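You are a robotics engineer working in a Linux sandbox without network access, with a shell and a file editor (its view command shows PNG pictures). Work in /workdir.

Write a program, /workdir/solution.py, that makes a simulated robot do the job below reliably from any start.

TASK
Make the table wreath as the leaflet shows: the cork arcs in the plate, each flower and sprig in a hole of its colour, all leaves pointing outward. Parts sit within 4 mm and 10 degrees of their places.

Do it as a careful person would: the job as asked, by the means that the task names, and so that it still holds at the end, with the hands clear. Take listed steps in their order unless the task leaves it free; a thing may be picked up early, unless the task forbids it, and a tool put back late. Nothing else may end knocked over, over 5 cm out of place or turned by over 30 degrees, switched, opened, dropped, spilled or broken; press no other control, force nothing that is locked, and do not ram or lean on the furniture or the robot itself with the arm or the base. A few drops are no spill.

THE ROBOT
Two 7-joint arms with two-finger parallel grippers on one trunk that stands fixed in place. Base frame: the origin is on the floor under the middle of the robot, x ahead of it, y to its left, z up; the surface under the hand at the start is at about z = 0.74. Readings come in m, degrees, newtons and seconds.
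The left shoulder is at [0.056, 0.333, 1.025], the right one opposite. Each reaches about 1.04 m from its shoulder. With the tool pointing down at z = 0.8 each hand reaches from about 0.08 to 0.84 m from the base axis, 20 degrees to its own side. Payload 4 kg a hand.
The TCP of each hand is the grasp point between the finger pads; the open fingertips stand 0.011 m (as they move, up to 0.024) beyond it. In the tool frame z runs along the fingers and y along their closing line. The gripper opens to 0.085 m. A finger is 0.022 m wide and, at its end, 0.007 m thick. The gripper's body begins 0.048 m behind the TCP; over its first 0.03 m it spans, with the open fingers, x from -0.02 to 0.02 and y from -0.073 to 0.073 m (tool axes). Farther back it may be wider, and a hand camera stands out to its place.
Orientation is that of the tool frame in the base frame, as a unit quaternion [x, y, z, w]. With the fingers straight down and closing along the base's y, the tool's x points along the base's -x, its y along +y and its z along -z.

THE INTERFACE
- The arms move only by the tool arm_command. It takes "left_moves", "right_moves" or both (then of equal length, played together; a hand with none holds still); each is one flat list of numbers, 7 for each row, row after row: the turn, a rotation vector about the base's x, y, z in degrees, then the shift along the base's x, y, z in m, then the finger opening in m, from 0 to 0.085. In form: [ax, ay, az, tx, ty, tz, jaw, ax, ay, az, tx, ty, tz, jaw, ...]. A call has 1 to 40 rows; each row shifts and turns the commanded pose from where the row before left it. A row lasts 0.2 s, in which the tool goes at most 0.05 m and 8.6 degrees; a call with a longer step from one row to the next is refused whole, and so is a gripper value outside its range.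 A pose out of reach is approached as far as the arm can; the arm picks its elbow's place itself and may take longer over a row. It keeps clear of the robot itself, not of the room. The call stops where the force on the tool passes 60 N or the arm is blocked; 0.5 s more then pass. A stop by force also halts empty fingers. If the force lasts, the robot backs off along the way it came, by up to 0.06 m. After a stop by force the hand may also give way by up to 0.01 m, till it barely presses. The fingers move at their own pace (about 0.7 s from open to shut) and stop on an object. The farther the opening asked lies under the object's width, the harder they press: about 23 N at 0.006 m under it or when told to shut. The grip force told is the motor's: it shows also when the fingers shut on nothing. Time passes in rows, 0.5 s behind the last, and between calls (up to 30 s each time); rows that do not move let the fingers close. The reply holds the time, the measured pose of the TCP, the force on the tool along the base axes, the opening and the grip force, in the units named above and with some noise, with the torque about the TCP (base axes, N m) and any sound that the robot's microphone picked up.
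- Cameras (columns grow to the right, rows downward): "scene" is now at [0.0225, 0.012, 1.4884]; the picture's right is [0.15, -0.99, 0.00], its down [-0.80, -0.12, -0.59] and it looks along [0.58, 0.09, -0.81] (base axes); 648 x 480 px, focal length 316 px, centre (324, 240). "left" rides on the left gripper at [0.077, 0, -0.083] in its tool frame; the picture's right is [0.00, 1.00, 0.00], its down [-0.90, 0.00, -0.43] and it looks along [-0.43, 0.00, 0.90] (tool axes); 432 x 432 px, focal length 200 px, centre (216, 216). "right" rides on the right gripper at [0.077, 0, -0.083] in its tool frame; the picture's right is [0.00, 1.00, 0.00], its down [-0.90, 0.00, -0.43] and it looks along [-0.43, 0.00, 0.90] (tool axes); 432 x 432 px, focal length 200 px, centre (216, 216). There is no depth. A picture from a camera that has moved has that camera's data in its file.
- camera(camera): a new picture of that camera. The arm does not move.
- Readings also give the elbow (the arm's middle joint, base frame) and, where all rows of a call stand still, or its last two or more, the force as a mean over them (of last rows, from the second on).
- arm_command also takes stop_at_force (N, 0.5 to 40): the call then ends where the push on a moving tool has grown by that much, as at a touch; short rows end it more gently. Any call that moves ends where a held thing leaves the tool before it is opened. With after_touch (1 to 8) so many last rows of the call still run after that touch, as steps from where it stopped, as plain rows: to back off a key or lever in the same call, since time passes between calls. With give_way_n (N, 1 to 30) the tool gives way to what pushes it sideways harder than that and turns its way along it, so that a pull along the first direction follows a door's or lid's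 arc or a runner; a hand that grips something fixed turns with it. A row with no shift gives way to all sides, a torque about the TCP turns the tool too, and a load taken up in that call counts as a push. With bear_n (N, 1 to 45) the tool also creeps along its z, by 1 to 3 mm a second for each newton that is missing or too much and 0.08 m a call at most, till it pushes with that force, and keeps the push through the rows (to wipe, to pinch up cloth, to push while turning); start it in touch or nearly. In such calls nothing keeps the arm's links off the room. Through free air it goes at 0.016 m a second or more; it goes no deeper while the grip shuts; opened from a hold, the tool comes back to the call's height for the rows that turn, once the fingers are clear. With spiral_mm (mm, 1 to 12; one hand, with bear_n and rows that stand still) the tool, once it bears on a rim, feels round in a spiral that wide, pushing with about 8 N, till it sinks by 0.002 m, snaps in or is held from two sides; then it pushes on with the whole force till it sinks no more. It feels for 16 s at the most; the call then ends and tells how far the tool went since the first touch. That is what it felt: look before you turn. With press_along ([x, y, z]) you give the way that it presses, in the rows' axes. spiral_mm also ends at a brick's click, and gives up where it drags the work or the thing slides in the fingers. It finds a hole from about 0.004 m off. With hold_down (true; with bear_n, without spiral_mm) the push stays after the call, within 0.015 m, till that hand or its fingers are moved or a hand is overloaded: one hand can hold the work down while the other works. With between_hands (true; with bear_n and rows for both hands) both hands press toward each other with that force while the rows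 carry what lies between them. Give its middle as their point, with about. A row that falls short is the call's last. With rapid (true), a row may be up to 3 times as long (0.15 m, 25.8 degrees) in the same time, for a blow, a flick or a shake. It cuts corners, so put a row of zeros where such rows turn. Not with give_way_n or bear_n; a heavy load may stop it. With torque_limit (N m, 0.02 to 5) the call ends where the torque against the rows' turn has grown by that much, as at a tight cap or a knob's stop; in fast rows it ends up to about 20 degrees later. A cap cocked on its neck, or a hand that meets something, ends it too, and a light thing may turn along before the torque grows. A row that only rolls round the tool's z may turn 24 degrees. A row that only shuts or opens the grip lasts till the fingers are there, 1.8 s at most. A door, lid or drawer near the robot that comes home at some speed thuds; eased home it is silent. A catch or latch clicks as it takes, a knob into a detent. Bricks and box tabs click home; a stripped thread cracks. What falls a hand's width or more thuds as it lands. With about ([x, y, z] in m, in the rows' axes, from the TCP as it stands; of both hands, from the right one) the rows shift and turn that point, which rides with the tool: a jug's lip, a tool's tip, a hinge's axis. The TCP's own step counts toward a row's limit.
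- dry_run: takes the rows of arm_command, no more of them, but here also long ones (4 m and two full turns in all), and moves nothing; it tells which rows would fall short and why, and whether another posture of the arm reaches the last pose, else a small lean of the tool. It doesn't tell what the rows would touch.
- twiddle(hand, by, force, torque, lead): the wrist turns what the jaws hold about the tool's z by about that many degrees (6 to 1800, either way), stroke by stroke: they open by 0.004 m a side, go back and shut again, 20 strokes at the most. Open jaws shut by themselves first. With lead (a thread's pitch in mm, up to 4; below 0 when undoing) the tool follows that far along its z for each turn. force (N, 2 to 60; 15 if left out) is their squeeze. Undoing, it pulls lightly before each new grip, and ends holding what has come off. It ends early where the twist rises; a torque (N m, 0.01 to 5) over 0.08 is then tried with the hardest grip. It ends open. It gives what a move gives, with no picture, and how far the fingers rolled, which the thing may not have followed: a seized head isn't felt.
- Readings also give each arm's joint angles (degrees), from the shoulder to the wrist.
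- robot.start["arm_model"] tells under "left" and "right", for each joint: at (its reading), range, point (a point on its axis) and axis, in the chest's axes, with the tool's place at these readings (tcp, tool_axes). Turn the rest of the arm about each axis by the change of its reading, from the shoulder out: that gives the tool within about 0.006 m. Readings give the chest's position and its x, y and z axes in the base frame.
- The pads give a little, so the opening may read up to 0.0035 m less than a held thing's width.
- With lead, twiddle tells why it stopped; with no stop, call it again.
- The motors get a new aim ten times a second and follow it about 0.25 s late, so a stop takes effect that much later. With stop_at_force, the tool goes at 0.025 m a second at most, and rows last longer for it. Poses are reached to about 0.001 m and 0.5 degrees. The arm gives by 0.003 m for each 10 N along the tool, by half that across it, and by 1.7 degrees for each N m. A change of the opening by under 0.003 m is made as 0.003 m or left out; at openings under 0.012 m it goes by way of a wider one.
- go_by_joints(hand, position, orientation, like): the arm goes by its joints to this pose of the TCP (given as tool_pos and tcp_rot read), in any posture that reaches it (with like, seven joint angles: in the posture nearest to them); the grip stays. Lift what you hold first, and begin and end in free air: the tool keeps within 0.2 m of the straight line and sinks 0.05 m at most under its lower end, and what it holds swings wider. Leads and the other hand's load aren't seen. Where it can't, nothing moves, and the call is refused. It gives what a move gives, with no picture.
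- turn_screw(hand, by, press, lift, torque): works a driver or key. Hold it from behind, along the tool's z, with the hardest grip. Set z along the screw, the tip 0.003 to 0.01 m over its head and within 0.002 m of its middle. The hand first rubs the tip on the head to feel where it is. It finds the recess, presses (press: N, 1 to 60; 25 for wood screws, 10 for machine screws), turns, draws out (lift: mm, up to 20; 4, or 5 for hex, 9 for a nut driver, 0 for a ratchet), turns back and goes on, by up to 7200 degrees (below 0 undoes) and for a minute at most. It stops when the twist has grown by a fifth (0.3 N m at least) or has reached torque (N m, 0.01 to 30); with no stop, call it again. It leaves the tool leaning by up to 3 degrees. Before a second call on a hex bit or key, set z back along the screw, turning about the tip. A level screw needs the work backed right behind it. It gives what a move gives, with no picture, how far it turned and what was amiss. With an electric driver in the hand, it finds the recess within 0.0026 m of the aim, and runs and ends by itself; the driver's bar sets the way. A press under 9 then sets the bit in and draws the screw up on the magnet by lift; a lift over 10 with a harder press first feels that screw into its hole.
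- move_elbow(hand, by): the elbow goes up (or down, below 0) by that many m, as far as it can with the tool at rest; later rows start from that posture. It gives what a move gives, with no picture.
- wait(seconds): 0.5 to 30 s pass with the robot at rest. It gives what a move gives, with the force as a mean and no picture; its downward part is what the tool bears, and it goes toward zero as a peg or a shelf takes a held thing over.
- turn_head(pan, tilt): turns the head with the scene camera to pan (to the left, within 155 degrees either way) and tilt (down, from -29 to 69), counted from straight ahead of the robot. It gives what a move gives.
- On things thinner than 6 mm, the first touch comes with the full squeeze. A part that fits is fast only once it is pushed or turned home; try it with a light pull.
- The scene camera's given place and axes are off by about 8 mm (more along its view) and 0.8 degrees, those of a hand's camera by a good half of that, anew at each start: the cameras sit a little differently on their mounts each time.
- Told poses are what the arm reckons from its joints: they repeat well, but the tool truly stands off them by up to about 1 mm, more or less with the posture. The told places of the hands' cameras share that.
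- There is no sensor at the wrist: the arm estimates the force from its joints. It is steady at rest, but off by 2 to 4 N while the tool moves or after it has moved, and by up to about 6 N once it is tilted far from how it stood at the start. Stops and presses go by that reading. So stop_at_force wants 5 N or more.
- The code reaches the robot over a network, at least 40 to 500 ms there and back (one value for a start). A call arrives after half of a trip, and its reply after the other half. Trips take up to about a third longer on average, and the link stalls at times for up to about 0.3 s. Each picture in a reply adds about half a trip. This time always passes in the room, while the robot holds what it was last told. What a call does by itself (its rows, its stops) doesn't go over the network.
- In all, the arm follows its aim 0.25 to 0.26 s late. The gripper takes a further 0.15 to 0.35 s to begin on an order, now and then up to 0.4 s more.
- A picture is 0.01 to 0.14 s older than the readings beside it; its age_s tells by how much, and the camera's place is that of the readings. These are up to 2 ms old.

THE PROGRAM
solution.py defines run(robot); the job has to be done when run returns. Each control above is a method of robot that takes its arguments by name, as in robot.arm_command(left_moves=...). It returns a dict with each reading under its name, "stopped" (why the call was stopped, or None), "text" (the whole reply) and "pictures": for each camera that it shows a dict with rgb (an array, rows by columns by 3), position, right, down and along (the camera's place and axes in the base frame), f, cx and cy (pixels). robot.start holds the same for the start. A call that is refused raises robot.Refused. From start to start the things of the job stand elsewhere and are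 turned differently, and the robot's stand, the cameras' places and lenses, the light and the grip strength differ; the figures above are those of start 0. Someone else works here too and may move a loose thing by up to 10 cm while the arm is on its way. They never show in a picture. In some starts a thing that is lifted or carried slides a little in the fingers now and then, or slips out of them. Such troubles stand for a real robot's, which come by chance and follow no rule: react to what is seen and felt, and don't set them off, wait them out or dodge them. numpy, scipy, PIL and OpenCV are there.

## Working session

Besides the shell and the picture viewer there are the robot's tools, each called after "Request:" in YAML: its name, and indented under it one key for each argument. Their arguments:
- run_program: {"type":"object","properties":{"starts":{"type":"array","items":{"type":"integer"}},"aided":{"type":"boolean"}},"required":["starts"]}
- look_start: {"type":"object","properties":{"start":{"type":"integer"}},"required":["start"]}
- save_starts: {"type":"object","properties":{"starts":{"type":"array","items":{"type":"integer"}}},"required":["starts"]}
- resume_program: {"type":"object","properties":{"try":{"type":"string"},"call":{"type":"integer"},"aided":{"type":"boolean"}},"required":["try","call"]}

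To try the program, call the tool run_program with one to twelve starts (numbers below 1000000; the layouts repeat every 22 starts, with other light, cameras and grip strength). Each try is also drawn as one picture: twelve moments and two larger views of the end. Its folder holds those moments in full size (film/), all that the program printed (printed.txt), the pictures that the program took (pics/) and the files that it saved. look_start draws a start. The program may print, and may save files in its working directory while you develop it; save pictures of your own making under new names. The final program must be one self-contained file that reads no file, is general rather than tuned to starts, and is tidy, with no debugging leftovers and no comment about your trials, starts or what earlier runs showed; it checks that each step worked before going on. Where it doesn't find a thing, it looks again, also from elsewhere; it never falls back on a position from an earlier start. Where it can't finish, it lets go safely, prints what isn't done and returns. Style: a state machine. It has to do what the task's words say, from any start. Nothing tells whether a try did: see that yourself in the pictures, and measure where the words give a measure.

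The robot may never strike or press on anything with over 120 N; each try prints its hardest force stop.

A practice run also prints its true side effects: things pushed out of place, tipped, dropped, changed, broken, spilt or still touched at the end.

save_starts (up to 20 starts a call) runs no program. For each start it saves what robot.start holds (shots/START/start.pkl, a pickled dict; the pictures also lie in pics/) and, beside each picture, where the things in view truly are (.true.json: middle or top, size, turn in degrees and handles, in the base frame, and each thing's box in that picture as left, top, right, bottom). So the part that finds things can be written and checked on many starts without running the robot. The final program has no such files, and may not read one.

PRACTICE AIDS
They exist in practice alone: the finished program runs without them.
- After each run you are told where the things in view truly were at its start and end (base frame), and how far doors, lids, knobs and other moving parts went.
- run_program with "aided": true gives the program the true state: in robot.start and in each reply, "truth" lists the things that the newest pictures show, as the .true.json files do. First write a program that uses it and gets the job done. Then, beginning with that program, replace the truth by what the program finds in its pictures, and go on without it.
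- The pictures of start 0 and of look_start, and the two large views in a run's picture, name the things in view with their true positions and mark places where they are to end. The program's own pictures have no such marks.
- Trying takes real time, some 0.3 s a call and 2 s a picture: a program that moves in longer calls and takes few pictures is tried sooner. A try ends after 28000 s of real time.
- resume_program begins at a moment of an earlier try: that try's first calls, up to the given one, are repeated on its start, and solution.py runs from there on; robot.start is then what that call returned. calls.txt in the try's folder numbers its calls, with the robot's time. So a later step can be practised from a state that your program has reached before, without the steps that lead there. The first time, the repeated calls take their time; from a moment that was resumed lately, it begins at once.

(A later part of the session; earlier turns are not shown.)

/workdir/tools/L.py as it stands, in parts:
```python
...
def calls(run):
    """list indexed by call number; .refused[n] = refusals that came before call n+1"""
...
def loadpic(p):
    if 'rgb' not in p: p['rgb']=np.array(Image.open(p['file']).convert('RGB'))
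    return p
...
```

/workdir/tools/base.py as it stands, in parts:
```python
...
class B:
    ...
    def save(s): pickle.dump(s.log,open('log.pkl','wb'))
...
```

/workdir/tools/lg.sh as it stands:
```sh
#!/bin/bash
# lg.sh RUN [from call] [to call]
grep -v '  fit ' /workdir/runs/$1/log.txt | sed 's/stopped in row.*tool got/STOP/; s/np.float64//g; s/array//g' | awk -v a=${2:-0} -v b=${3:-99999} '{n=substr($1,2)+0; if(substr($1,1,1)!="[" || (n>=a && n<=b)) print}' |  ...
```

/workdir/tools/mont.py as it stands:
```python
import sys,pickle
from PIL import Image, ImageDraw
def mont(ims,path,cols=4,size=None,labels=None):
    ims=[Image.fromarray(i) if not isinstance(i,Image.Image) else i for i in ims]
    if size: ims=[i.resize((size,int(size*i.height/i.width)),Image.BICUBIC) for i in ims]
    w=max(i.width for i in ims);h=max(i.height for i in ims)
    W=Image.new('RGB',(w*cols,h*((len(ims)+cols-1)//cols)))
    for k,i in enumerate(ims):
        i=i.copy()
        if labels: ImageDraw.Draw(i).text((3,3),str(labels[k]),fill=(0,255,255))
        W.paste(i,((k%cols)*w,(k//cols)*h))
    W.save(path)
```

```bash
cd /workdir && cat src/h_plan.py
```

```text
# ---------------------------------------------------------------- choosing grasps

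# `tool` is the tool's pose in the thing's frame; `width` is the opening read in the grip, `wide` the one before it;
# a flower's paper head bears only a `light` grip.
Grasp = namedtuple("Grasp", "family tool width wide lean cost light", defaults=[False])
Held = namedtuple("Held", "hand kind grasp pose")  # `pose` is the thing's pose in the tool frame; an arc has no kind
Move = namedtuple("Move", "hand grasp target posture")

HOVER = 0.05  # of a stem's tip over its hole
HANDOVER_COST = 4.0


def make_grasp(family, point, depth, approach, closing, width, spare, lean, cost):
    """The grasp whose fingertips reach `depth` beyond the point."""
    tool = pose(point + (depth - tip_reach(width)) * unit(approach), frame(approach, closing))
    return Grasp(family, tool, width, width + spare, lean, cost)


def part_grasps(kind):
    """Grasps by the crown, which can plant a part, and by the leaf or the stem, which lead to a handover."""
    grasps = []
    for closing in heading(np.arange(0, 360, 30.0) + 15 * kind.leafy):
        for lean in (0, -15, 15, -30, 30) + (() if kind.leafy else (-45, 45, -65, 65, -90, 90)):
            grasp = make_grasp("crown", kind.middle, (7.5 if kind.leafy else 9) * MM, turn(closing, lean) @ -Z, closing,
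                               kind.width, 0.013, lean, (min(abs(lean), 45) / 28) ** 2)
            hides_hole = kind.leafy and grasp.tool[0, 0] > 0.5
            cost = grasp.cost + 1.0 * hides_hole + 0.4 * kind.leafy * abs(closing[0])
            grasps.append(grasp._replace(cost=cost, light=not kind.leafy))
        for lean in (-78, 78, -95, 95, -120, 120, -150, 150, 180):
            point, depth = (6 * MM * Z, 4 * MM) if abs(lean) < 100 else (5 * MM * Z, (abs(lean) / 15 - 3) * MM)
            grasps.append(make_grasp("stem", point, depth, turn(closing, lean) @ -Z, closing, 5 * MM, 0.013, lean,
                                     0.5 + 1.5 * kind.leafy))
    blade = turn(Y, -7.8)
    for angle, side, depth in itertools.product(range(-100, 101, 25) if kind.leafy else (), (-1, 1), (6, -5)):
        grasps.append(make_grasp("leaf", np.array([31, 0, 25.6]) * MM, depth * MM, blade @ -heading(angle),
                                 side * blade[:, 2], 3.5 * MM, 0.017, angle, 0.7 * (depth < 0)))
    gripped = {"crown": ~kind.green | (length(kind.balls[:, :2]) < MM), "leaf": kind.on_leaf,
               "stem": kind.balls[:, 2] < 0.019}
    return [grasp for grasp in grasps
            if clearance(grasp.tool, sweep(grasp), kind.balls[~gripped[grasp.family]]) > 0.5 * MM]


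def arc_grasps():
    return [make_grasp("arc", ARC_MIDDLE[0] * heading(angle), (11 - abs(lean) / 8) * MM,
                       turn(heading(angle), lean) @ -Z, side * heading(angle), 0.0431, 0.014, lean,
                       (angle / 18) ** 2 + (lean / 20) ** 2)
            for angle in (0, -14, 14, -30, 30) for lean in (0, -15, 15, -30, 30) for side in (-1, 1)]


def sweep(grasp):
    return gripper_boxes(grasp.wide, grasp.width)


def arc_balls():
    bend = heading(np.linspace(-40, 40, 9))
    return np.array([(*(radius * way)[:2], -0.012, 0.013) for radius in (0.083, 0.105) for way in bend])


def drawn_back(T, by):
    return T @ pose(-by * Z)


def above(T, boxes):
    """Where a hand waits before it comes down to T."""
    near = drawn_back(T, 0.035)
    return shifted(near, max(FLIGHT + 0.012 - headroom(near, boxes), 0) * Z)


def tightness(gap, least, ample):
    return np.inf if gap < least else 4 * max(0.0, 1 - gap / ample) ** 2


GRASPS = {kind: part_grasps(kind) for kind in KINDS}
ARC_GRASPS = arc_grasps()


class Planner:
    """Chooses hands, grasps and holes by what the arms reach with ease and the fingers have room for."""

    def __init__(self, rig, bench, pilot):
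        self.hands, self.bench, self.pilot = list(rig.hands.values()), bench, pilot
        self.tables, self.failed = {}, []

    @property
    def station(self):
        """The place beside the plate over which parts are handed over and looked at."""
        x, y = self.bench.plate[:2, 3]
        return np.array([np.clip(x, 0.46, 0.53), y - np.copysign(0.17, y), TABLE + 0.15])

    def hand_for(self, place):
        return max(self.hands, key=lambda hand: hand.side * (place[1] - self.bench.plate[1, 3] / 3))

    def access(self, thing, grasps, obstacles, least):
        """For each grasp of a thing on the table, how hard it is for the fingers to get there."""
        costs = np.full(len(grasps), np.inf)
        for k, grasp in enumerate(grasps):
            T, boxes = thing @ grasp.tool, sweep(grasp)
            slant = angle_between(T[:3, 2], -Z)
            if slant < 58 and headroom(T, boxes) > 1.2 * MM:
                gap = min(clearance(drawn_back(T, back), boxes, obstacles, 6 * MM) for back in (0, 0.017, 0.035))
                shifts_and_spins = (difference(T, tried) for tried in self.failed)
                tried = sum(length(shift) < 0.012 and length(spin) < 25 for shift, spin in shifts_and_spins)
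                costs[k] = (tightness(gap, least, 6 * MM) + tightness(headroom(T, boxes), 0, 5 * MM)
                            + (slant / 35) ** 2 + 3 * tried)
        return costs

    def reach(self, hand, thing, grasps, costs):
        """Adds the arm's strain to the costs of the grasps, and gives the postures to wait in."""
        costs, postures = costs.copy(), np.zeros((len(grasps), 7))
        chosen = np.flatnonzero(np.isfinite(costs))
        if len(chosen):
            targets = np.array([thing @ grasps[k].tool for k in chosen])
            waits = np.array([above(T, sweep(grasps[k])) for T, k in zip(targets, chosen)])
            postures[chosen], strain = hand.arm.solve(waits)
            lower = hand.arm.refine(targets, postures[chosen], relax=False)[1]
            leaflet = np.array([clearance(T, sweep(grasps[k]), self.bench.leaflet) for T, k in zip(waits, chosen)])
            costs[chosen] += 0.6 * np.maximum(strain, lower) + np.where(leaflet > 0.008, 0, np.inf)
        return costs, postures

    def choose(self, thing, grasps, access, sequel):
        """The best way to take a thing, given what each grasp leads to for each hand, and its cost."""
        best = (np.inf, None)
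        for hand in self.hands:
            costs, postures = self.reach(hand, thing, grasps, access + sequel(hand))
            costs += np.abs(postures - hand.joints).max(1) / 400
            k = costs.argmin()
            if costs[k] < best[0]:
                best = (costs[k], Move(hand, grasps[k], thing @ grasps[k].tool, postures[k]))
        return best

    def seating_costs(self, hand, slot, tools):
        """How hard it is to set an arc into a quarter of the plate, for tool poses in the arc's frame."""
        targets = self.bench.slot(slot) @ np.asarray(tools)
        strain = hand.arm.solve([shifted(T, 0.075 * Z) for T in targets])[1]
        obstacles = self.bench.obstacles(apply(self.bench.slot(slot), ARC_MIDDLE))
        gaps = [clearance(T, gripper_boxes(0.053), obstacles) for T in targets]
        return 0.6 * strain + np.array([tightness(gap, 0.0, 4 * MM) for gap in gaps])

    def arc_move(self, arcs, slots, least):
        """The best of these arcs to fetch next, the quarter for it, and the way to take it."""
        tools, own = [grasp.tool for grasp in ARC_GRASPS], np.array([grasp.cost for grasp in ARC_GRASPS])
        seating = {hand: np.array([self.seating_costs(hand, slot, tools) for slot in slots]) for hand in self.hands}
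        plans = []
        for arc in arcs:
            access = self.access(arc, ARC_GRASPS, self.bench.obstacles(apply(arc, ARC_MIDDLE), but=arc), least)
            plans.append(self.choose(arc, ARC_GRASPS, access + own, lambda hand: seating[hand].min(0)) + (arc,))
        cost, move, arc = min(plans, key=lambda plan: plan[0])
        print("  arc plan", [round(plan[0], 1) for plan in plans])  # DEV
        if move is None:
            raise Setback("no way to take an arc")
        return arc, slots[seating[move.hand][:, [grasp is move.grasp for grasp in ARC_GRASPS]].argmin()], move

    def planting_costs(self, hand, kind, hole, targets):
        """How hard these tool poses are for setting a part into the hole, with its neighbours in theirs."""
        bench = self.bench
        earlier = [Part(other, bench.seat(near)).balls for other in KINDS[:KINDS.index(kind) + 1]
                   for near in bench.holes(other) if near != hole]
        obstacles = np.concatenate([bench.obstacles(bench.mouth(hole), but=bench.planted.get(hole)), *earlier])
        boxes = gripper_boxes(kind.width + 0.009, kind.width)
        costs = 0.6 * hand.arm.solve([shifted(T, (HOVER + HOLE_DEPTH) * Z) for T in targets])[1]
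        for k in np.flatnonzero(np.isfinite(costs)):
            costs[k] += tightness(clearance(targets[k], boxes, obstacles, 8 * MM), MM, 8 * MM)
        return costs

    def planting_table(self, hand, kind, hole):
        """For each grasp, the cost of planting with it in that hole."""
        key = (hand.name, hole, *np.round(self.bench.mouth(hole) / 0.02))
        if key not in self.tables:
            grasps, costs = GRASPS[kind], np.full(len(GRASPS[kind]), np.inf)
            usable = [k for k, grasp in enumerate(grasps) if grasp.family == "crown" and abs(grasp.lean) <= 45]
            targets = [self.bench.seat(hole) @ grasps[k].tool for k in usable]
            costs[usable] = self.planting_costs(hand, kind, hole, targets)
            if not kind.leafy:
                leans = np.array([grasps[k].lean for k in usable])
                costs[usable] = [costs[usable][leans == lean].min() for lean in leans]
            self.tables[key] = costs + [grasp.cost for grasp in grasps]
        return self.tables[key]

    def courtesy(self, hand, kind):
        """For each free hole, a cost that leaves to the other hand those that it reaches well."""
        holes = self.bench.free_holes(kind)
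        others = np.array([min(self.planting_table(hand.other, kind, hole).min(), 5.0) for hole in holes])
        return dict(zip(holes, 0.6 * (others.max() - others)))

    def prospects(self, hand, kind):
        """For each grasp, the cost of getting from there to a planted part, with handovers where needed."""
        direct = {one: np.min([self.planting_table(one, kind, hole) + cost
                               for hole, cost in self.courtesy(one, kind).items()], 0) for one in self.hands}
        back_again = 2 * HANDOVER_COST + direct[hand].min()
        across = HANDOVER_COST + direct[hand.other].min()
        return np.array([min(cost, back_again + 1, across + 2 * HANDOVER_COST) if grasp.family == "crown"
                         else min(across, back_again) + grasp.cost for grasp, cost in zip(GRASPS[kind], direct[hand])])

    def part_move(self, part, least):
        grasps = GRASPS[part.kind]
        access = self.access(part.pose, grasps, self.bench.obstacles(part.middle, but=part), least)
        cost, move = self.choose(part.pose, grasps, access, lambda hand: self.prospects(hand, part.kind))
        if move is None:
            raise Setback(f"no way to take the {part.kind.name}")
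        print("  pick", move.hand.name, move.grasp.family, move.grasp.lean, round(cost, 1), "access", access[[g is move.grasp for g in grasps]].round(1), move.posture.round())  # DEV
        return move

    def adjusting_move(self, hole):
        """The way to take a planted part by its crown, so as to set it right."""
        part = self.bench.planted[hole]
        grasps = [grasp for grasp in GRASPS[part.kind] if grasp.family == "crown" and abs(grasp.lean) <= 30]
        access = self.access(part.pose, grasps, self.bench.obstacles(part.middle, but=part), -MM)
        targets = [self.bench.seat(hole) @ grasp.tool for grasp in grasps]
        move = self.choose(part.pose, grasps, access + [grasp.cost for grasp in grasps],
                           lambda hand: self.planting_costs(hand, part.kind, hole, targets))[1]
        if move is None:
            raise Setback(f"no way to set the {part.kind.name} right")
        return move

    def planting(self, held):
        """The hole for a held part and the part's pose in it, or None where this hold reaches none."""
        if held.grasp.family != "crown":
            return None
        best = (8 + HANDOVER_COST, None)
        for hole, courtesy in self.courtesy(held.hand, held.kind).items():
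            seats = [self.bench.seat(hole) @ pose(axes=turn(Z, yaw))
                     for yaw in range(0, 360, 360 if held.kind.leafy else 20)]
            costs = self.planting_costs(held.hand, held.kind, hole, [seat @ inverse(held.pose) for seat in seats])
            if costs.min() + courtesy < best[0]:
                best = (costs.min() + courtesy, (hole, seats[costs.argmin()]))
        return best[1]

    def handover(self, held):
        """The giver's posture at the station, and the way in which the other hand takes the part there."""
        giver, taker, grasps = held.hand, held.hand.other, GRASPS[held.kind]
        spun = held.pose if held.kind.leafy else pose(held.pose[:3, 3], frame(held.pose[:3, 2], Y))
        fingers = moved_balls(inverse(spun), box_edges(gripper_boxes(held.grasp.width + 0.008)))
        costs = self.prospects(taker, held.kind)
        for k in np.flatnonzero(np.isfinite(costs)):
            gap = min(clearance(drawn_back(grasps[k].tool, back), sweep(grasps[k]), fingers, 6 * MM)
                      for back in (0, 0.02, 0.045))
            costs[k] += tightness(gap, 0.3 * MM, 6 * MM)
        takes = [k for k in np.argsort(costs)[:24] if costs[k] < costs.min() + 2 * HANDOVER_COST + 2]
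        gives = []
        for aside, pitch, roll in itertools.product((-20, 10, 40), (0, 22, 45, 68), range(0, 360, 30)):
            axes = turn(Z, -giver.side * (90 - aside)) @ turn(Y, pitch) @ frame(X, Y) @ turn(Z, roll)
            middle = self.station + (0.04 if pitch < 30 else 0) * Z
            gives.append(pose(middle - axes @ apply(spun, held.kind.middle), axes))
        postures, strains = giver.arm.solve(gives)
        easy = unit([0.3, -taker.side, -1])
        pairs = [(0.6 * strains[g] + costs[k], g, k, gives[g] @ spun @ grasps[k].tool)
                 for g in np.flatnonzero(np.isfinite(strains)) for k in takes
                 if self.pilot.room(giver, gives[g], self.bench.leaflet) >= 0]
        pairs = sorted(pairs, key=lambda pair: pair[0] + (angle_between(pair[3][:3, 2], easy) / 35) ** 2)[:250]
        pairs = [pair for pair in pairs if headroom(pair[3], sweep(grasps[pair[2]])) > FLIGHT
                 and clearance(pair[3], sweep(grasps[pair[2]]), self.bench.leaflet) > 0.015]
        if pairs:
            waits, strains = taker.arm.solve([drawn_back(pair[3], 0.075) for pair in pairs])
            strains = np.maximum(strains, taker.arm.refine(np.array([pair[3] for pair in pairs]), waits, False)[1])
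            totals = 0.6 * strains + [pair[0] for pair in pairs]
            if np.isfinite(totals.min()):
                _, g, k, target = pairs[totals.argmin()]
                print("  handover", grasps[k].family, grasps[k].lean, totals.min().round(1), costs[k].round(1), postures[g].round(), waits[totals.argmin()].round())  # DEV
                return postures[g], spun, Move(taker, grasps[k], target, waits[totals.argmin()])
        raise Setback("no way to hand the part over")
```

```bash
cd /workdir && cat src/a_head.py src/f_world.py && cat tools/L.py | head -80
```

```text
"""Make the table wreath: cork arcs into the plate, then sprigs, roses and buttercups into their holes.

Lengths are in m and angles in degrees.  A pose is a 4 x 4 matrix.  A part's frame has its origin at the tip of the
stem, z up the stem and x along the leaf.
"""
import itertools
from collections import Counter, namedtuple

import cv2
import numpy as np
from scipy.optimize import least_squares
from scipy.spatial import cKDTree
from scipy.spatial.distance import cdist
from scipy.spatial.transform import Rotation

MM = 0.001
HANDS = ("left", "right")
OTHER = {"left": "right", "right": "left"}
SIDE = {"left": 1.0, "right": -1.0}
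X, Y, Z = np.eye(3)
DOWN = np.diag([-1.0, 1.0, -1.0])
OPEN = 0.085
TABLE = 0.74


class Setback(Exception):
    """A step did not work out; the state machine decides how to go on."""


# ---------------------------------------------------------------- geometry

def unit(v):
    v = np.asarray(v, float)
    return v / np.maximum(np.linalg.norm(v, axis=-1, keepdims=True), 1e-12)


def length(v):
    return np.linalg.norm(v, axis=-1)


def turn(axis, degrees):
    return Rotation.from_rotvec(unit(axis) * np.radians(degrees)).as_matrix()


def pose(place=(0, 0, 0), axes=np.eye(3)):
    T = np.eye(4)
    T[:3, :3], T[:3, 3] = axes, place
    return T


def inverse(T):
    return pose(-T[:3, :3].T @ T[:3, 3], T[:3, :3].T)


def apply(T, points):
    return np.asarray(points) @ T[:3, :3].T + T[:3, 3]


def shifted(T, by):
    return pose(T[:3, 3] + by, T[:3, :3])


def frame(z, y):
    """Axes with the given z, and y as near to the given one as can be."""
    z = unit(z)
    x = unit(np.cross(y, z))
    return np.stack([x, np.cross(z, x), z], axis=1)


def angle_between(a, b):
    return float(np.degrees(np.arccos(np.clip(unit(a) @ unit(b), -1, 1))))


def bearing(v):
    return float(np.degrees(np.arctan2(v[1], v[0])))


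def heading(degrees):
    a = np.radians(degrees)
    return np.stack([np.cos(a), np.sin(a), np.zeros_like(a)], axis=-1)


def wrap(degrees, period=360.0):
    return (degrees + period / 2) % period - period / 2


def difference(A, B):
    """The shift and the turn (a rotation vector in degrees) that take pose A to pose B."""
    return B[:3, 3] - A[:3, 3], np.degrees(Rotation.from_matrix(B[:3, :3] @ A[:3, :3].T).as_rotvec())


def blend(A, B, share):
    shift, spin = difference(A, B)
    return pose(A[:3, 3] + share * shift, Rotation.from_rotvec(np.radians(spin) * share).as_matrix() @ A[:3, :3])


# ---------------------------------------------------------------- what is known about the table

HOLE_DEPTH = 0.0183


class Bench:
    """The things on the table, as last seen.  A hole is named by its quarter of the plate and its number on the arc."""

    def __init__(self):
        self.plate = None
        self.leaflet = np.zeros((0, 4))
        self.racks, self.loose_arcs, self.seated_arcs = [], [], {}
        self.loose_parts, self.leads, self.planted = [], [], {}
        self.relief = self.sure_relief = None

    def slot(self, number):
        """The pose of an arc that sits in that quarter of the plate."""
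        return self.plate @ flat_pose((0, 0, 0), 45 + 90 * number)

    def holes(self, kind):
        return [(slot, k) for slot in self.seated_arcs for k, colour in enumerate(HOLE_COLOURS) if colour == kind.hole]

    def free_holes(self, kind):
        return [hole for hole in self.holes(kind) if hole not in self.planted]

    def mouth(self, hole):
        return apply(self.seated_arcs[hole[0]], HOLES[hole[1]])

    def seat(self, hole):
        """The pose of a part that is home in the hole, with its leaf outward."""
        return flat_pose(self.mouth(hole) - HOLE_DEPTH * Z, bearing(self.mouth(hole) - self.plate[:3, 3]))

    def is_planted(self, kind, crown):
        return any(part.kind is kind and length((part.middle - crown)[:2]) < 0.016 and crown[2] > CORK_TOP
                   for part in self.planted.values())

    def stands_proud(self, hole):
        part = self.planted[hole]
        return part.pose[2, 3] - self.seat(hole)[2, 3] > (3 if part.kind.leafy else 7) * MM

    def twist(self, hole):
        """By how much the leaf of the part in the hole is turned from pointing outward."""
        part = self.planted[hole]
        return part.kind.leafy * abs(wrap(bearing(part.pose[:3, 0]) - bearing(self.seat(hole)[:3, 0])))

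    def shift_arc(self, slot, by):
        """Follows an arc that has shifted within the play that it has in the plate."""
        self.seated_arcs[slot] = shifted(self.seated_arcs[slot], by)
        self.planted.update({hole: Part(part.kind, shifted(part.pose, by))
                             for hole, part in self.planted.items() if hole[0] == slot})

    def move_plate(self, plate):
        """Takes the plate's new pose, and moves what is in it along."""
        move = np.eye(4) if self.plate is None else plate @ inverse(self.plate)
        self.plate = plate
        self.seated_arcs = {slot: move @ arc for slot, arc in self.seated_arcs.items()}
        self.planted = {hole: Part(part.kind, move @ part.pose) for hole, part in self.planted.items()}
        self.draw_relief()

    def ring_offsets(self, views):
        """For the empty holes whose rings show: by how much they lie off their places."""
        offsets = {}
        for kind in KINDS:
            for hole in self.free_holes(kind):
                mouth = self.mouth(hole)
                rings = [measure_ring(view, kind.hole, mouth) for view in views if view.sees(mouth)]
                rings = [ring for ring in rings if ring is not None]
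                if rings:
                    offsets[hole] = np.median(rings, 0) - mouth
        return offsets

    def locate_plate(self, views):
        """Finds the plate by its outline, and its turn by the dividers or by the colours round the wreath."""
        guesses = ([] if self.plate is None else [self.plate[:3, 3]]) + [spot_plate(views)]
        middles = (fit_plate_middle(views, guess) for guess in guesses if guess is not None)
        middle = next((middle for middle in middles if middle is not None), None)
        if middle is None:
            raise Setback("the plate is not to be seen")
        before = 0.0 if self.plate is None else bearing(self.plate[:3, 0])
        if not self.seated_arcs:
            yaw = fit_plate_yaw(views, middle)
        else:
            yaw = before if length((middle - self.plate[:3, 3])[:2]) < 4 * MM else self.wreath_yaw(views, middle)
        if yaw is None:
            raise Setback("the plate's turn is not to be seen")
        self.move_plate(flat_pose((*middle[:2], CORK_TOP), before + wrap(yaw - before, 90)))
        offsets = self.ring_offsets(views)
        if len(offsets) >= 2:
            places = np.array([self.mouth(hole) for hole in offsets] + [self.plate[:3, 3]] * 4)
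            self.move_plate(fit_flat_pose(places, places + [*offsets.values(), *np.zeros((4, 3))]) @ self.plate)

    def wreath_yaw(self, views, middle):
        yaws, score = bearing(self.plate[:3, 0]) + np.arange(-45, 45, 0.5), 0
        for kind in (ROSE, BUTTERCUP):
            images = [cv2.GaussianBlur(np.float32(view.scores[kind.colour] > 0), (0, 0), 4) for view in views]
            local = np.array([apply(inverse(self.plate), self.planted[hole].middle if hole in self.planted
                                    else self.mouth(hole)) for hole in self.holes(kind)])
            places = np.array([apply(flat_pose((*middle[:2], CORK_TOP), yaw), local) for yaw in yaws])
            score = score + mosaic(views, images, places)[0].mean(1)
        return yaws[score.argmax()] if score.max() > 0.1 else None

    def locate_arcs(self, views):
        """The loose arcs that the views show."""
        arcs = []
        for view in views:
            for arc in find_arcs(view, TABLE + ARC_HEIGHT):
                if not any(same_arc(arc, known) for known in [*arcs, *self.seated_arcs.values()]):
                    arcs.append(arc)
        return [arc if (refit := refit_arc(views, arc)) is None else refit for arc in arcs]

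    def locate_parts(self, views, middle, half):
        """Replaces what is known of the loose parts within `half` of `middle` by what the views show."""
        xs, ys = (np.arange(middle[k] - half[k] - 0.012, middle[k] + half[k] + 0.012, 4 * MM) for k in (0, 1))
        least_evidence = 0.45 if max(half) > 0.1 else 0.28
        found = [part for kind in KINDS for part in find_parts(views, kind, self, xs, ys, least_evidence)]
        kept = [part for part in self.loose_parts if (np.abs(part.middle - middle)[:2] > half).any()
                and all(length(part.middle - new.middle) > 0.018 for new in found)]
        self.loose_parts = kept + found

    def find_leads(self, views):
        """Notes where the views show the colour of a kind though no known part lies there."""
        grid = level_grid(np.arange(*SEARCH_X, 4 * MM), self.plate[1, 3] + np.arange(-0.55, 0.55, 4 * MM), TABLE + 0.02)
        unexplained = length((grid - self.plate[:3, 3])[..., :2]) > PLATE_RADIUS + 0.04
        for part in self.loose_parts:
            unexplained &= length((grid - part.centre)[..., :2]) > 0.04
        self.leads = []
        for kind in KINDS:
            images = [cv2.GaussianBlur(np.float32(view.scores[kind.hole] > 0), (0, 0), 4) for view in views]
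            mean, count = mosaic(views, images, grid)
            score = mean * (count >= 2) * unexplained
            while score.max() > 0.47:
                place = grid.reshape(-1, 3)[score.argmax()]
                print("  lead", kind.name, place.round(3), score.max().round(2))  # DEV
                self.leads.append(Part(kind, pose(place - kind.middle)))
                score[length(grid - place) < 0.05] = 0

    def draw_relief(self):
        """Maps the heights of the hard things, millimetre by millimetre."""
        origin = np.array([SEARCH_X[0], SEARCH_Y[0]])
        self.relief = np.full(np.round(np.diff([SEARCH_X, SEARCH_Y])[:, 0] / MM).astype(int), TABLE, np.float32)
        bend = heading(np.linspace(-ARC_HALF_ANGLE, ARC_HALF_ANGLE, 16))
        arc = np.concatenate([ARC_OUTER * bend, ARC_INNER * bend[::-1]])
        shapes = [(apply(self.plate, PLATE_RADIUS * heading(np.arange(0, 360, 6.0))), PLATE_TOP)]
        shapes += [(apply(rack.pose, np.append(rack.half, 0) * CORNERS[[0, 2, 6, 4]]), RACK_TOP) for rack in self.racks]
        shapes += [(apply(T, arc), T[2, 3]) for T in [*self.loose_arcs, *self.seated_arcs.values()]]
        for outline, top in shapes:
            cv2.fillPoly(self.relief, [np.round((outline[:, :2] - origin) / MM)[:, ::-1].astype(np.int32)], float(top))
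        self.sure_relief = cv2.erode(self.relief, np.ones((9, 9), np.uint8))

    def height(self, points, sure=False):
        """The height of what is hard under the points; where it has to be `sure`, edges are not counted."""
        cells = np.round((points[..., :2] - (SEARCH_X[0], SEARCH_Y[0])) / MM).astype(int)
        cells = np.clip(cells, 0, np.array(self.relief.shape) - 1)
        return (self.sure_relief if sure else self.relief)[cells[..., 0], cells[..., 1]]

    def footing(self, poses, points, balls):
        """For parts with their balls at these points: how far they are sunk in, and how far they are afloat."""
        bottoms = points[..., 2] - balls[:, 3]
        in_hole = (poses[..., 2, 2:3] > 0.9) & (balls[:, 2] < HOLE_DEPTH + MM)
        sunk = (np.where(in_hole, TABLE, self.height(points, sure=True)) - bottoms).max(-1)
        afloat = (bottoms - self.height(points)).min(-1)
        return np.maximum(sunk - 3 * MM, 0), np.maximum(afloat - 6 * MM, 0)

    def hides(self, points, eye):
        """Whether a hard thing stands between the points and the eye."""
        rays = (eye - points) / (eye - points)[..., 2:]
        hidden = np.zeros(points.shape[:-1], bool)
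        for z in (TABLE + 0.012, TABLE + 0.023, CORK_TOP - MM):
            hidden |= (points[..., 2] < z) & (self.height(points + rays * (z - points[..., 2:])) > z)
        return hidden

    def obstacles(self, near, but=None):
        """Balls for all that stands near a place, but for one part or arc."""
        span = np.sinh(np.linspace(-2, 2, 91)) * 0.042
        tops = level_grid(near[0] + span, near[1] + span, 0.0).reshape(-1, 3)
        tops[:, 2] = self.height(tops)
        if any(arc is but for arc in self.loose_arcs):
            local = apply(inverse(but), tops)
            within = np.abs(length(local[:, :2]) - ARC_MIDDLE[0]) < (ARC_OUTER - ARC_INNER) / 2 + 2 * MM
            tops = tops[~(within & (local[:, 0] > 0.9 * np.abs(local[:, 1])))]
        balls = [np.pad(tops[tops[:, 2] > TABLE + MM], ((0, 0), (0, 1))), self.leaflet]
        balls += [part.balls + (0, 0, 0, MM) for part in [*self.loose_parts, *self.planted.values()]
                  if part is not but and length(part.middle - near) < 0.2]
        return np.concatenate(balls)
import glob,sys,pickle,numpy as np
sys.path.insert(0,'/workdir/tools')
for _f in sorted(glob.glob('/workdir/src/[a-z]_*.py')):
    exec(compile(open(_f).read(),_f,'exec'),globals())
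from mont import mont
exec(open('/workdir/exp/state.py').read())
def _state(job,state): print(state.__name__)
np.set_printoptions(precision=4,suppress=True,linewidth=170)
def start(s): return pickle.load(open(f'/workdir/shots/{s}/start.pkl','rb'))
def log(run): return pickle.load(open(glob.glob(f'/workdir/runs/{run}*/log.pkl')[0],'rb'))
class FakeRobot:
    def __init__(s,S): s.start=S
def replay(rig,entry):
    tag,cam,o,rd=entry[:4]; rig.readings=rd; return rig.view_of(cam,o['pictures'][cam])
from PIL import Image
class Calls(list): pass
def calls(run):
    """list indexed by call number; .refused[n] = refusals that came before call n+1"""
    d=glob.glob(f'/workdir/runs/{run}')[0]; out=Calls(); out.refused={}
    import os
    base=int(open(d+'/resumed.txt').read().split()[1]) if os.path.exists(d+'/resumed.txt') else 0
    out+=[('none',{},{})]*base
    with open(d+'/calls.pkl','rb') as f:
        while True:
            try: e=pickle.load(f)
            except (EOFError,pickle.UnpicklingError): break
            if isinstance(e[2],dict) or run in ('012_start0',): out.append(e)
            else: out.refused.setdefault(len(out)-1,[]).append(e)
    pics=sorted(glob.glob(d+'/pics/*.png'),key=lambda p:int(os.path.basename(p).split('_')[0]))
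    for c in ('scene','left','right'):
        if not base and c in out[0][2].get('pictures',{}): out[0][2]['pictures'][c]['rgb']=np.array(Image.open(f'{d}/pics/000_{c}.png').convert('RGB'))
    want=[p for n,kw,o in out[base+1:] if isinstance(o,dict) for p in o.get('pictures',{}).values()]
    for p,f in zip(want,pics[len(pics)-len(want):]): p['file']=f
    return out
def loadpic(p):
    if 'rgb' not in p: p['rgb']=np.array(Image.open(p['file']).convert('RGB'))
    return p
def views_of(C,rig,upto=10**9,first=0):
    out=[]
    for i,(n,kw,o) in enumerate(C[:upto]):
        if not isinstance(o,dict): continue
        if 'left_tool_pos' in o: rig.readings=o
        if n=='camera' and i>=first: v=rig.view_of(kw['camera'],loadpic(o['pictures'][kw['camera']])); v.n=i; v.truth=o.get('truth'); out.append(v)
    return out
def truth_of(C):
    T={}
    for n,kw,o in C:
        if isinstance(o,dict):
            for t in o.get('truth') or []: T[(t['name'],tuple(t['centre']))]=t
    return list(T.values())
import os
if os.path.exists('/workdir/tmp/a.png'): os.remove('/workdir/tmp/a.png')
def masks(view,near,half=0.05,size=130):
    c,d=view.project(near); r=half*view.f/d; k=size/2/r; M=np.array([[k,0,size/2-k*c[0]],[0,k,size/2-k*c[1]]])
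    im=cv2.warpAffine(view.rgb.clip(0,255).astype(np.uint8),M,(size,size),flags=cv2.INTER_CUBIC); o=im//3
    o[cv2.warpAffine(view.blocked,M,(size,size))>0]=(0,0,90)
    for n,col in (('white',(220,220,255)),('pink',(255,0,128)),('yellow',(255,255,0)),('green',(0,255,0))): o[cv2.warpAffine(view.scores[n],M,(size,size))>0]=col
    return [im,o]
class Stop(BaseException): pass
class Replay:
    class Refused(Exception): pass
    def __init__(s,C,upto,hook=None): s.C=C; s.start=C[0][2]; s.n=0; s.upto=upto; s.hook=hook
    def __getattr__(s,name):
        def call(**kw):
            if s.hook: s.hook(s.n)
            pend=s.C.refused.get(s.n)
            if pend and pend[0][0]==name: raise s.Refused(pend.pop(0)[2])
            s.n+=1
            if s.n>s.upto: raise Stop()
            n,k,o=s.C[s.n]
            if n!=name: print('DIVERGED',s.n,n,name); raise Stop()
            if not isinstance(o,dict): raise s.Refused(o)
            for p in o.get('pictures',{}).values(): loadpic(p)
            return o
        return call
def job_at(C,upto,hook=None,quiet=True):
    r=Replay(C,upto); j=Job(r)
    if hook: r.hook=lambda n:hook(j,n)
    import io,contextlib
    try:
```

```bash
cd /workdir && W=170 tools/lg.sh 018_start4 800 1000 | grep -v 'File\|^  \| fit \|lead\|\] [a-z_]*$\|yaws\|aside' | head -90
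```

```text
[802 t1835 r1696]   STOPPED arm_command stopped in row 3 (left hand): the held thing left the tool; the commanded pose is now the 
[803 t1836 r1697]   gripped crown 0.0347 16.0 [-0.5 -0.1 -0.4]
[814 t1865 r1725]   held  tip [0.2 0.3 0. ] [0.71 0.  ] [0.01 0.01 0.   0.  ] mid [ 2.6 -0.  14. ] moved [ 3.2 -0.1 -0.3] [-1.7 -5.4  7.5]
[817 t1874 r1733]   shift [0 0] 0.88 0.88
[817 t1874 r1733]   rings (2, 3) 0 0 None []
[825 t1895 r1755] plant: the plate is not to be seen
[835 t1926 r1789]   held  tip [0.1 0.5 0.2] [0.67 0.01] [0.   0.02 0.01 0.  ] mid [ 2.4  0.  14.3] moved [-0.3  0.   0.3] [  4.5  -0.2 -12.4]
[838 t1934 r1797]   shift [0 0] 0.91 0.91
[838 t1934 r1797]   rings (2, 3) 0 0 None []
[846 t1955 r1816] plant: the plate is not to be seen
[855 t1986 r1847]   held  tip [0.3 0.6 0.2] [0.67 0.01] [0.01 0.02 0.01 0.  ] mid [ 2.2 -0.  14.2] moved [-0.1 -0.1 -0.1] [ 0.6 -0.   0.2]
[858 t1993 r1853]   shift [0 0] 0.93 0.93
[858 t1993 r1853]   rings (2, 3) 0 0 None []
[866 t2014 r1871] plant: the plate is not to be seen
[876 t2046 r1900]   held  tip [0.3 0.4 0. ] [0.66 0.01] [0.01 0.02 0.   0.  ] mid [ 2.1 -0.  14.2] moved [-0.2  0.   0. ] [-2.3  0.1  5.3]
[879 t2054 r1907]   shift [0 0] 0.93 0.93
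[879 t2054 r1907]   rings (2, 3) 0 0 None []
[887 t2075 r1925] plant: the plate is not to be seen
[898 t2110 r1953]   held  tip [0.2 0.4 0.2] [0.53 0.01] [0.01 0.02 0.01 0.  ] mid [ 1.9  0.  14.2] moved [-0.2  0.1  0. ] [-2.2  0.2  4.6]
[901 t2117 r1959]   shift [0 0] 0.85 0.85
[901 t2117 r1959]   rings (2, 3) 0 0 None []
[909 t2138 r1979] plant: the plate is not to be seen
[918 t2168 r2008]   held  tip [0.1 0.4 0.2] [0.68 0.01] [0.01 0.01 0.   0.  ] mid [ 1.9  0.  14.4] moved [-0.  -0.   0.1] [ 0.3 -0.3 -0.1]
[921 t2177 r2015]   shift [0 0] 0.93 0.93
[921 t2177 r2015]   rings (2, 3) 0 0 None []
[929 t2198 r2034] plant: the plate is not to be seen
[940 t2232 r2064]   held  tip [0.2 0.3 0.1] [0.52 0.01] [0.01 0.02 0.01 0.  ] mid [ 1.7  0.  14.3] moved [-0.1  0.  -0.1] [ 0.1  0.1 -0.9]
[943 t2240 r2070]   shift [0 0] 0.85 0.85
[943 t2240 r2070]   rings (2, 3) 0 0 None []
[951 t2261 r2087] plant: the plate is not to be seen
[962 t2295 r2116]   held  tip [0.2 0.4 0.2] [0.52 0.01] [0.01 0.02 0.01 0.  ] mid [ 1.1 -0.  14.3] moved [-0.6 -0.   0. ] [-1.7  0.4  4.9]
[965 t2304 r2123]   shift [0 0] 0.85 0.85
[965 t2304 r2123]   rings (2, 3) 0 0 None []
[973 t2324 r2139] plant: the plate is not to be seen
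```

```bash
cd /workdir && sed -n 80,140p tools/L.py; cat src/d_bench.py | sed -n 1,202p
```

```text
    try:
        with contextlib.redirect_stdout(io.StringIO() if quiet else sys.stdout): j.run()
    except Stop: pass
    return j
def job_from(run,state,upto,hook=None,quiet=True):
    C=calls(run); r=Replay(C,upto); r.n=state; j=_load(f'/workdir/runs/{run}/state_{state:04d}.pkl',r)
    if hook: r.hook=lambda n:hook(j,n)
    import io,contextlib
    try:
        with contextlib.redirect_stdout(io.StringIO() if quiet else sys.stdout): j.run()
    except Stop: pass
    return j
def strip(rows,path='tmp/a.png'):
    rows=[np.hstack(r) for r in rows]; w=max(r.shape[1] for r in rows)
    Image.fromarray(np.vstack([np.pad(r,((0,0),(0,w-r.shape[1]),(0,0))) for r in rows])).save(path)
def V(d):
    v=View.__new__(View); v.__dict__.update(d); return v

def state(run,n):
    fs=sorted(glob.glob(f'/workdir/runs/{run}/state_*.pkl')); f=[f for f in fs if int(f[-8:-4])<=n][-1]; return _load(f),int(f[-8:-4])
def views_at(run,a,b,C=None):
    """job at the state before call a, and the views of calls a..b"""
    j,k=state(run,a); C=C or calls(run); vs=views_of(C,j.rig,b+1,a)
    for v in vs: v.blank(j.bench.leaflet)
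    return j,vs

# ---------------------------------------------------------------- arcs, plate, racks and leaflet

# An arc's frame has its origin at the centre of its curve, at the height of its top, and x through its middle.
ARC_INNER, ARC_OUTER, ARC_HEIGHT, ARC_HALF_ANGLE = 0.073, 0.115, 0.024, 43.6
ARC_MIDDLE = np.array([0.094, 0, 0])
ARC_PIECES = np.array([[radius * heading(angle + end) - depth * Z for end in (-7.5, 7.5) for depth in (0, ARC_HEIGHT)
                        for radius in (ARC_INNER - MM, ARC_OUTER + 2 * MM)] for angle in np.arange(-37.5, 40, 15)])
HOLE_COLOURS = ("green", "pink", "green", "yellow")
HOLES = heading(np.array([-33.75, -11.25, 11.25, 33.75])) * np.array([[0.098], [0.093], [0.098], [0.093]])
PLATE_RADIUS, PLATE_TOP, CORK_TOP = 0.125, TABLE + 0.016, TABLE + 0.032


def flat_pose(place, yaw):
    return pose(place, turn(Z, yaw))


def fit_flat_pose(model, seen):
    """The level pose that lays the model's points best on the seen ones."""
    a, b = model - model.mean(0), seen - seen.mean(0)
    axes = turn(Z, bearing([(a[:, :2] * b[:, :2]).sum(), np.cross(a, b)[:, 2].sum()]))
    return pose(seen.mean(0) - axes @ model.mean(0), axes)


def ring_response(view, colour, middles):
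    """How much a ring of that colour stands out at these places, against the brightness round it."""
    spokes = heading(np.arange(0, 360, 45.0))
    inside, outside = (view.sample(view.rgb, middles[..., None, :] + r * spokes) for r in (6.3 * MM, 11 * MM))
    contrast = np.sort((inside - outside) @ np.float32(RING_CONTRAST[colour]), -1)
    return contrast[..., 1:5].mean(-1) / (np.median(outside[..., 1], -1) + 20)


def blobs(view, mask, z, smallest, largest):
    """The middles, at the height z, of the patches of a mask whose width lies in that range."""
    _, _, stats, middles = cv2.connectedComponentsWithStats((mask & (view.blocked == 0)).astype(np.uint8))
    places = view.on_level(middles[1:], z)
    pixel = view.project(places)[1] / view.f
    widths = pixel * np.sqrt(4 / np.pi * stats[1:, cv2.CC_STAT_AREA])
    return places[(widths > smallest) & (widths < largest) & (pixel < 4 * MM)]


def measure_rings(view, arc):
    """The rings of the arc that show well, by hole number."""
    places = apply(arc, HOLES)
    found = {k: measure_ring(view, HOLE_COLOURS[k], places[k]) for k in np.flatnonzero(view.sees(places))}
    return {k: middle for k, middle in found.items() if middle is not None}


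def refit_arc(views, arc):
    """The arc's pose from its rings in these views, or None where too few of them show."""
    rings = [item for view in views for item in measure_rings(view, arc).items()]
    numbers, seen = np.array([k for k, _ in rings], int), np.array([middle for _, middle in rings])
    while len(set(numbers)) >= 3:
        arc = fit_flat_pose(HOLES[numbers], seen)
        miss = length(apply(arc, HOLES[numbers]) - seen)
        if miss.max() < 2 * MM:
            return arc
        numbers, seen = np.delete(numbers, miss.argmax()), np.delete(seen, miss.argmax(), 0)
    return None


def find_arcs(view, z):
    """The poses of the arcs whose top, at about the height z, shows in one view."""
    arcs = []
    yaws = np.arange(0, 360, 2.0)
    spread = np.array([(HOLES - HOLES[1]) @ turn(Z, yaw).T for yaw in yaws])
    for pink in blobs(view, view.scores["pink"] > 0, z, 8 * MM, 22 * MM):
        responses = np.array([ring_response(view, HOLE_COLOURS[k], pink + spread[:, k]) for k in (0, 2, 3)])
        best = np.clip(responses, 1e-3, 0.3).prod(0).argmax()
        if responses[:, best].min() > 0.03:
            arc = refit_arc([view], fit_flat_pose(HOLES, pink + spread[best]))
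            arcs += [] if arc is None else [arc]
    return arcs


def same_arc(a, b, within=0.03):
    return length(apply(a, ARC_MIDDLE) - apply(b, ARC_MIDDLE)) < within and angle_between(a[:3, 0], b[:3, 0]) < 20


# The plate's frame has its origin in its middle, at the height of the seated arcs' tops, and x along a divider.
PLATE_PROFILE = np.array([[122.9, 0], [124.7, 2.2], [124.7, 12.8]]) * MM  # radius and depth of the rim's corners
SEARCH_X, SEARCH_Y = (0.15, 1.0), (-0.7, 0.75)


def search_grid(step, z):
    return level_grid(np.arange(*SEARCH_X, step), np.arange(*SEARCH_Y, step), z)


def mosaic(views, images, grid):
    """The mean of the views' images over a grid of points, and how many views see each point."""
    seen = np.array([view.sees(grid) for view in views])
    values = np.array([view.sample(image.astype(np.float32), grid) for view, image in zip(views, images)])
    return ((values * seen).sum(0) / np.maximum(seen.sum(0), 1)).astype(np.float32), seen.sum(0)


def spot_plate(views):
    """Roughly where the brown plate is, or None."""
    step = 4 * MM
    grid = search_grid(step, PLATE_TOP)
    brown, _ = mosaic(views, [view.scores["plate"] > 0 for view in views], grid)
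    r = np.hypot(*np.mgrid[-40:41, -40:41]) * step
    zones = [(r < 0.068, 1.0), (r < 0.122, 0.6), ((r > 0.13) & (r < 0.16), -1.5)]
    score = cv2.filter2D(brown, -1, sum(weight * zone / zone.sum() for zone, weight in zones))
    return grid.reshape(-1, 3)[score.argmax()] if score.max() > 0.5 else None


def fit_plate_middle(views, guess):
    """The plate's middle from its outline, or None where too little of it shows."""
    spokes, middle = heading(np.arange(0, 360, 3.0)), np.array([guess[0], guess[1], PLATE_TOP])
    pixel = min(length(middle - view.eye) / view.f for view in views)
    for reach, floor in ((12 * MM, 0.6), (5 * MM, 0.5), (3 * MM, 0.0)):
        edges = []
        for view in views:
            table = np.percentile(view.sample(view.rgb[..., 1], middle + 0.145 * spokes), 75)
            dark = -np.log(np.maximum(view.rgb[..., 1], np.float32(floor * table)) + 25)  # hides the rim's inner groove
            slope = ((view.eye - middle) @ spokes.T - PLATE_RADIUS) / (view.eye[2] - PLATE_TOP)
            rim = middle + (PLATE_PROFILE[:, 0] + slope[:, None] * PLATE_PROFILE[:, 1]).max(1)[:, None] * spokes
            offsets, rise = find_edges(view, dark, rim, spokes, reach + pixel, 0.4 * pixel)
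            within, beyond = (view.sample(view.scores["plate"], rim + (offsets + k * pixel)[:, None] * spokes)
                              for k in (-3, 3))
            edges.append((offsets, rise * (within > beyond) * (within > -3)))
        offsets, rise = np.concatenate(edges, 1)
        outward = np.tile(spokes, (len(views), 1))
        shift, growth, good = fit_circle(offsets, outward, rise > 0.08, 0.6 * pixel, stiffness=12.0)
        middle += shift
    sound = good.sum() >= 35 and length(outward[good].mean(0)) < 0.8 and abs(growth) < 1.0 * MM + pixel
    return middle if sound else None


def fit_plate_yaw(views, middle):
    """The direction of the dividers, whose tops are lighter than their flanks, or None."""
    angles = np.arange(0, 360, 0.2)
    lines = middle + heading(angles)[:, None] * np.linspace(0.078, 0.112, 12)[:, None]
    across, total = heading(angles + 90)[:, None], 0
    for view in views:
        light = np.log(view.rgb.sum(2) + 20)
        ridge = sum(sign * view.sample(light, lines + at * MM * across)
                    for at, sign in ((-2.5, -1), (-0.5, 1), (0.5, 1), (2.5, -1)))
        bare = view.sees(lines) & (view.sample(view.scores["plate"], lines) > -8)
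        total = total + np.median(ridge * bare, 1).reshape(4, -1).sum(0)
    total = cv2.GaussianBlur(np.tile(total, 3)[None], (0, 0), 1.5)[0, len(total):2 * len(total)]
    return wrap(angles[total.argmax()], 90) if total.max() > 0.1 else None


LEAFLET_WIDTH, LEAFLET_HEIGHT, LEAFLET_LEAN = 0.425, 0.305, 30.0


def find_leaflet(views, plate):
    """The level pose of the middle of the leaflet's foot, where its white meets the table behind the plate."""
    step, best = 4 * MM, (0.25, None)
    pale = [view.rgb[..., 2] > 0.8 * view.rgb[..., 1] for view in views]
    inside = np.abs(np.arange(-68, 69)) * step < LEAFLET_WIDTH / 2
    foot = np.where(inside, 1 / inside.sum(), -0.7 / (~inside).sum())
    kernel = np.array([-1.0 * inside / inside.sum()] * 3 + [0 * foot] + [foot] * 3) / 3
    for yaw in range(-14, 15, 2):
        grid = apply(flat_pose((*plate[:2], TABLE), yaw),
                     level_grid(np.arange(0.11, 0.55, step), np.arange(-0.62, 0.62, step), 0.0))
        score = cv2.filter2D(mosaic(views, pale, grid)[0], -1, kernel)[:, 68:-68]
        if score.max() > best[0]:
            best = (score.max(), flat_pose(grid[:, 68:-68].reshape(-1, 3)[score.argmax()], yaw))
    return best[1]


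def leaflet_balls(leaflet):
    up = turn(Y, LEAFLET_LEAN) @ Z
    face = [h * up + w * Y + 0.006 * X for h in np.linspace(0, LEAFLET_HEIGHT, 21)
            for w in np.linspace(-0.5, 0.5, 29) * LEAFLET_WIDTH]
    return np.pad(apply(leaflet, face), ((0, 0), (0, 1)), constant_values=0.012)


RACK_TOP, RACK_LENGTH, RACK_PITCH = TABLE + 0.025, 0.27, 0.075
RACK_WIDTHS = {0.050: 0.085, 0.072: 0.120}  # by the distance between the two rows of holes
Rack = namedtuple("Rack", "pose half holes")


def find_racks(views):
    """The two wooden racks, told by their two rows of four dark holes."""
    dots = []
    for view in views:
        light = view.rgb[..., 0]
        around = cv2.morphologyEx(light, cv2.MORPH_CLOSE, np.ones((11, 11), np.uint8))
        found = blobs(view, light < 0.62 * around, RACK_TOP, 2.5 * MM, 11 * MM)
        rim = found[:, None] + 9 * MM * heading(np.arange(0, 360, 45.0))
        R, G, B = np.moveaxis(view.sample(view.rgb, rim), -1, 0)
        dots.append(found[((R > 1.12 * G) & (R < 1.55 * G) & (B < 0.8 * G) & (B > 0.4 * G)).mean(1) > 0.8])
    dots = np.concatenate(dots)
    racks = []
    for rows, width in RACK_WIDTHS.items() if len(dots) else ():
        holes = level_grid(RACK_PITCH * (np.arange(4) - 1.5), [-rows / 2, rows / 2], 0.0).reshape(-1, 3)
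        turned = np.array([holes @ turn(Z, yaw).T for yaw in range(-90, 90, 2)])
        seeds = dots[np.unique(np.round(dots / 0.008), axis=0, return_index=True)[1]]
        guesses = (seeds[:, None, None, None] + turned[:, None] - turned[:, :, None]).reshape(-1, 8, 3)
        gaps, nearest = cKDTree(dots).query(guesses, distance_upper_bound=6 * MM)
        support = np.maximum(1 - (gaps / (6 * MM)) ** 2, 0).sum(1)
        likely = np.argsort(-support)[:400]
        covered = mosaic(views, [view.scores["green"] > 0 for view in views], guesses[likely])[0]
        best = likely[(support[likely] + 0.6 * (np.minimum(2 * covered, 1) * np.isinf(gaps[likely])).sum(1)).argmax()]
        hit = np.isfinite(gaps[best])
        if hit.sum() >= 4:
            T = fit_flat_pose(holes[hit], dots[nearest[best, hit]])
            racks.append(Rack(T, np.array([RACK_LENGTH, width]) / 2, apply(T, holes)))
    return racks
```

```bash
cd /workdir && cat > tmp/p.py <<'E'
import sys; sys.path.insert(0,'tools')
from L import *
C=calls('018_start4')
ims=[]
for n in range(815,826):
    nm,kw,o=C[n]
    print(n,nm,kw.get('camera',''))
    if nm=='camera':
        p=loadpic(o['pictures'][kw['camera']]); ims.append(np.array(Image.fromarray(p['rgb']).resize((432,432))))
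W=3
while len(ims)%W: ims.append(ims[0]*0)
Image.fromarray(np.vstack([np.hstack(ims[i:i+W]) for i in range(0,len(ims),W)])).save('tmp/a.png')
E
python3 tmp/p.py; W=170 tools/lg.sh 018_start4 973 1200 | grep -v 'File\|^  \| fit \|lead\|\] [a-z_]*$\|yaws\|aside\|examine' | head -30
```

```text
815 go_by_joints 
816 go_by_joints 
817 camera left
818 go_by_joints 
819 camera scene
820 go_by_joints 
821 camera right
822 go_by_joints 
823 camera right
824 go_by_joints 
825 camera right
[973 t2324 r2139] plant: the plate is not to be seen
[1011 t2419 r2212]   survey [ 0.4736 -0.032 ] 1.3254850716802138 0 2 [0, 0, 1]
[1016 t2444 r2225]   pick left stem -120 5.3 access [0.1] [  1.  44. -36.  89.  37.  47. -33.]
[1019 t2455 r2232]   part buttercup [0.5774 0.1242 0.7566] 131 [644.72   0.82   0.  ] [0. 0. 0.] [ 1.  -0.7  1.4]
[1023 t2462 r2236]   gripped stem 0.0055 39.8 [-0.1 -0.2  0. ]
[1024 t2464 r2239]   handover crown 0 1.1 0.2 [-45.  49. -35. 119. -60.  49. -29.] [ -7.  43. -43.  91. -32.  44.  37.]
[1030 t2478 r2249]   held  tip [0. 0. 0.] [0.47 0.  ] [0. 0.] mid [-27.4   0.   34. ] moved [ 0.1 -0.1 -0.7] [-0.1  0.  -0.2]
[1034 t2486 r2253]   STOPPED arm_command stopped in row 3 (right hand): the held thing left the tool; the commanded pose is now the
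[1035 t2487 r2254]   gripped crown 0.0357 20.9 [-0.2  0.   0.5]
[1039 t2495 r2259]   REFUSED go_by_joints it found no way there; nothing moved
[1046 t2512 r2276]   held  tip [ 0.6 -1.2  0.1] [0.56 0.02] [0.01 0.02 0.02 0.01] mid [ 0.2  0.  13.2] moved [ 0.1  0.3 -0.5] [  0.8  -1.1 -11.8]
[1049 t2520 r2284]   shift [0 0] 0.86 0.86
[1049 t2520 r2284]   rings (2, 3) 1 1 [ 0.3 -2. ] [ 0.3 -2. ]
[1053 t2526 r2294]   shift [0 0] 0.94 0.94
[1053 t2526 r2294]   over -0.9 None slide 0.0 lateral [-0.3  0.1  0.9] [0. 0. 0.]
[1072 t2576 r2325] The wreath is made.
[1072 t2576 r2325] END {'go_by_joints': (371, 1058), 'camera': (327, 205), 'arm_command': (374, 437)} cpu 253
```

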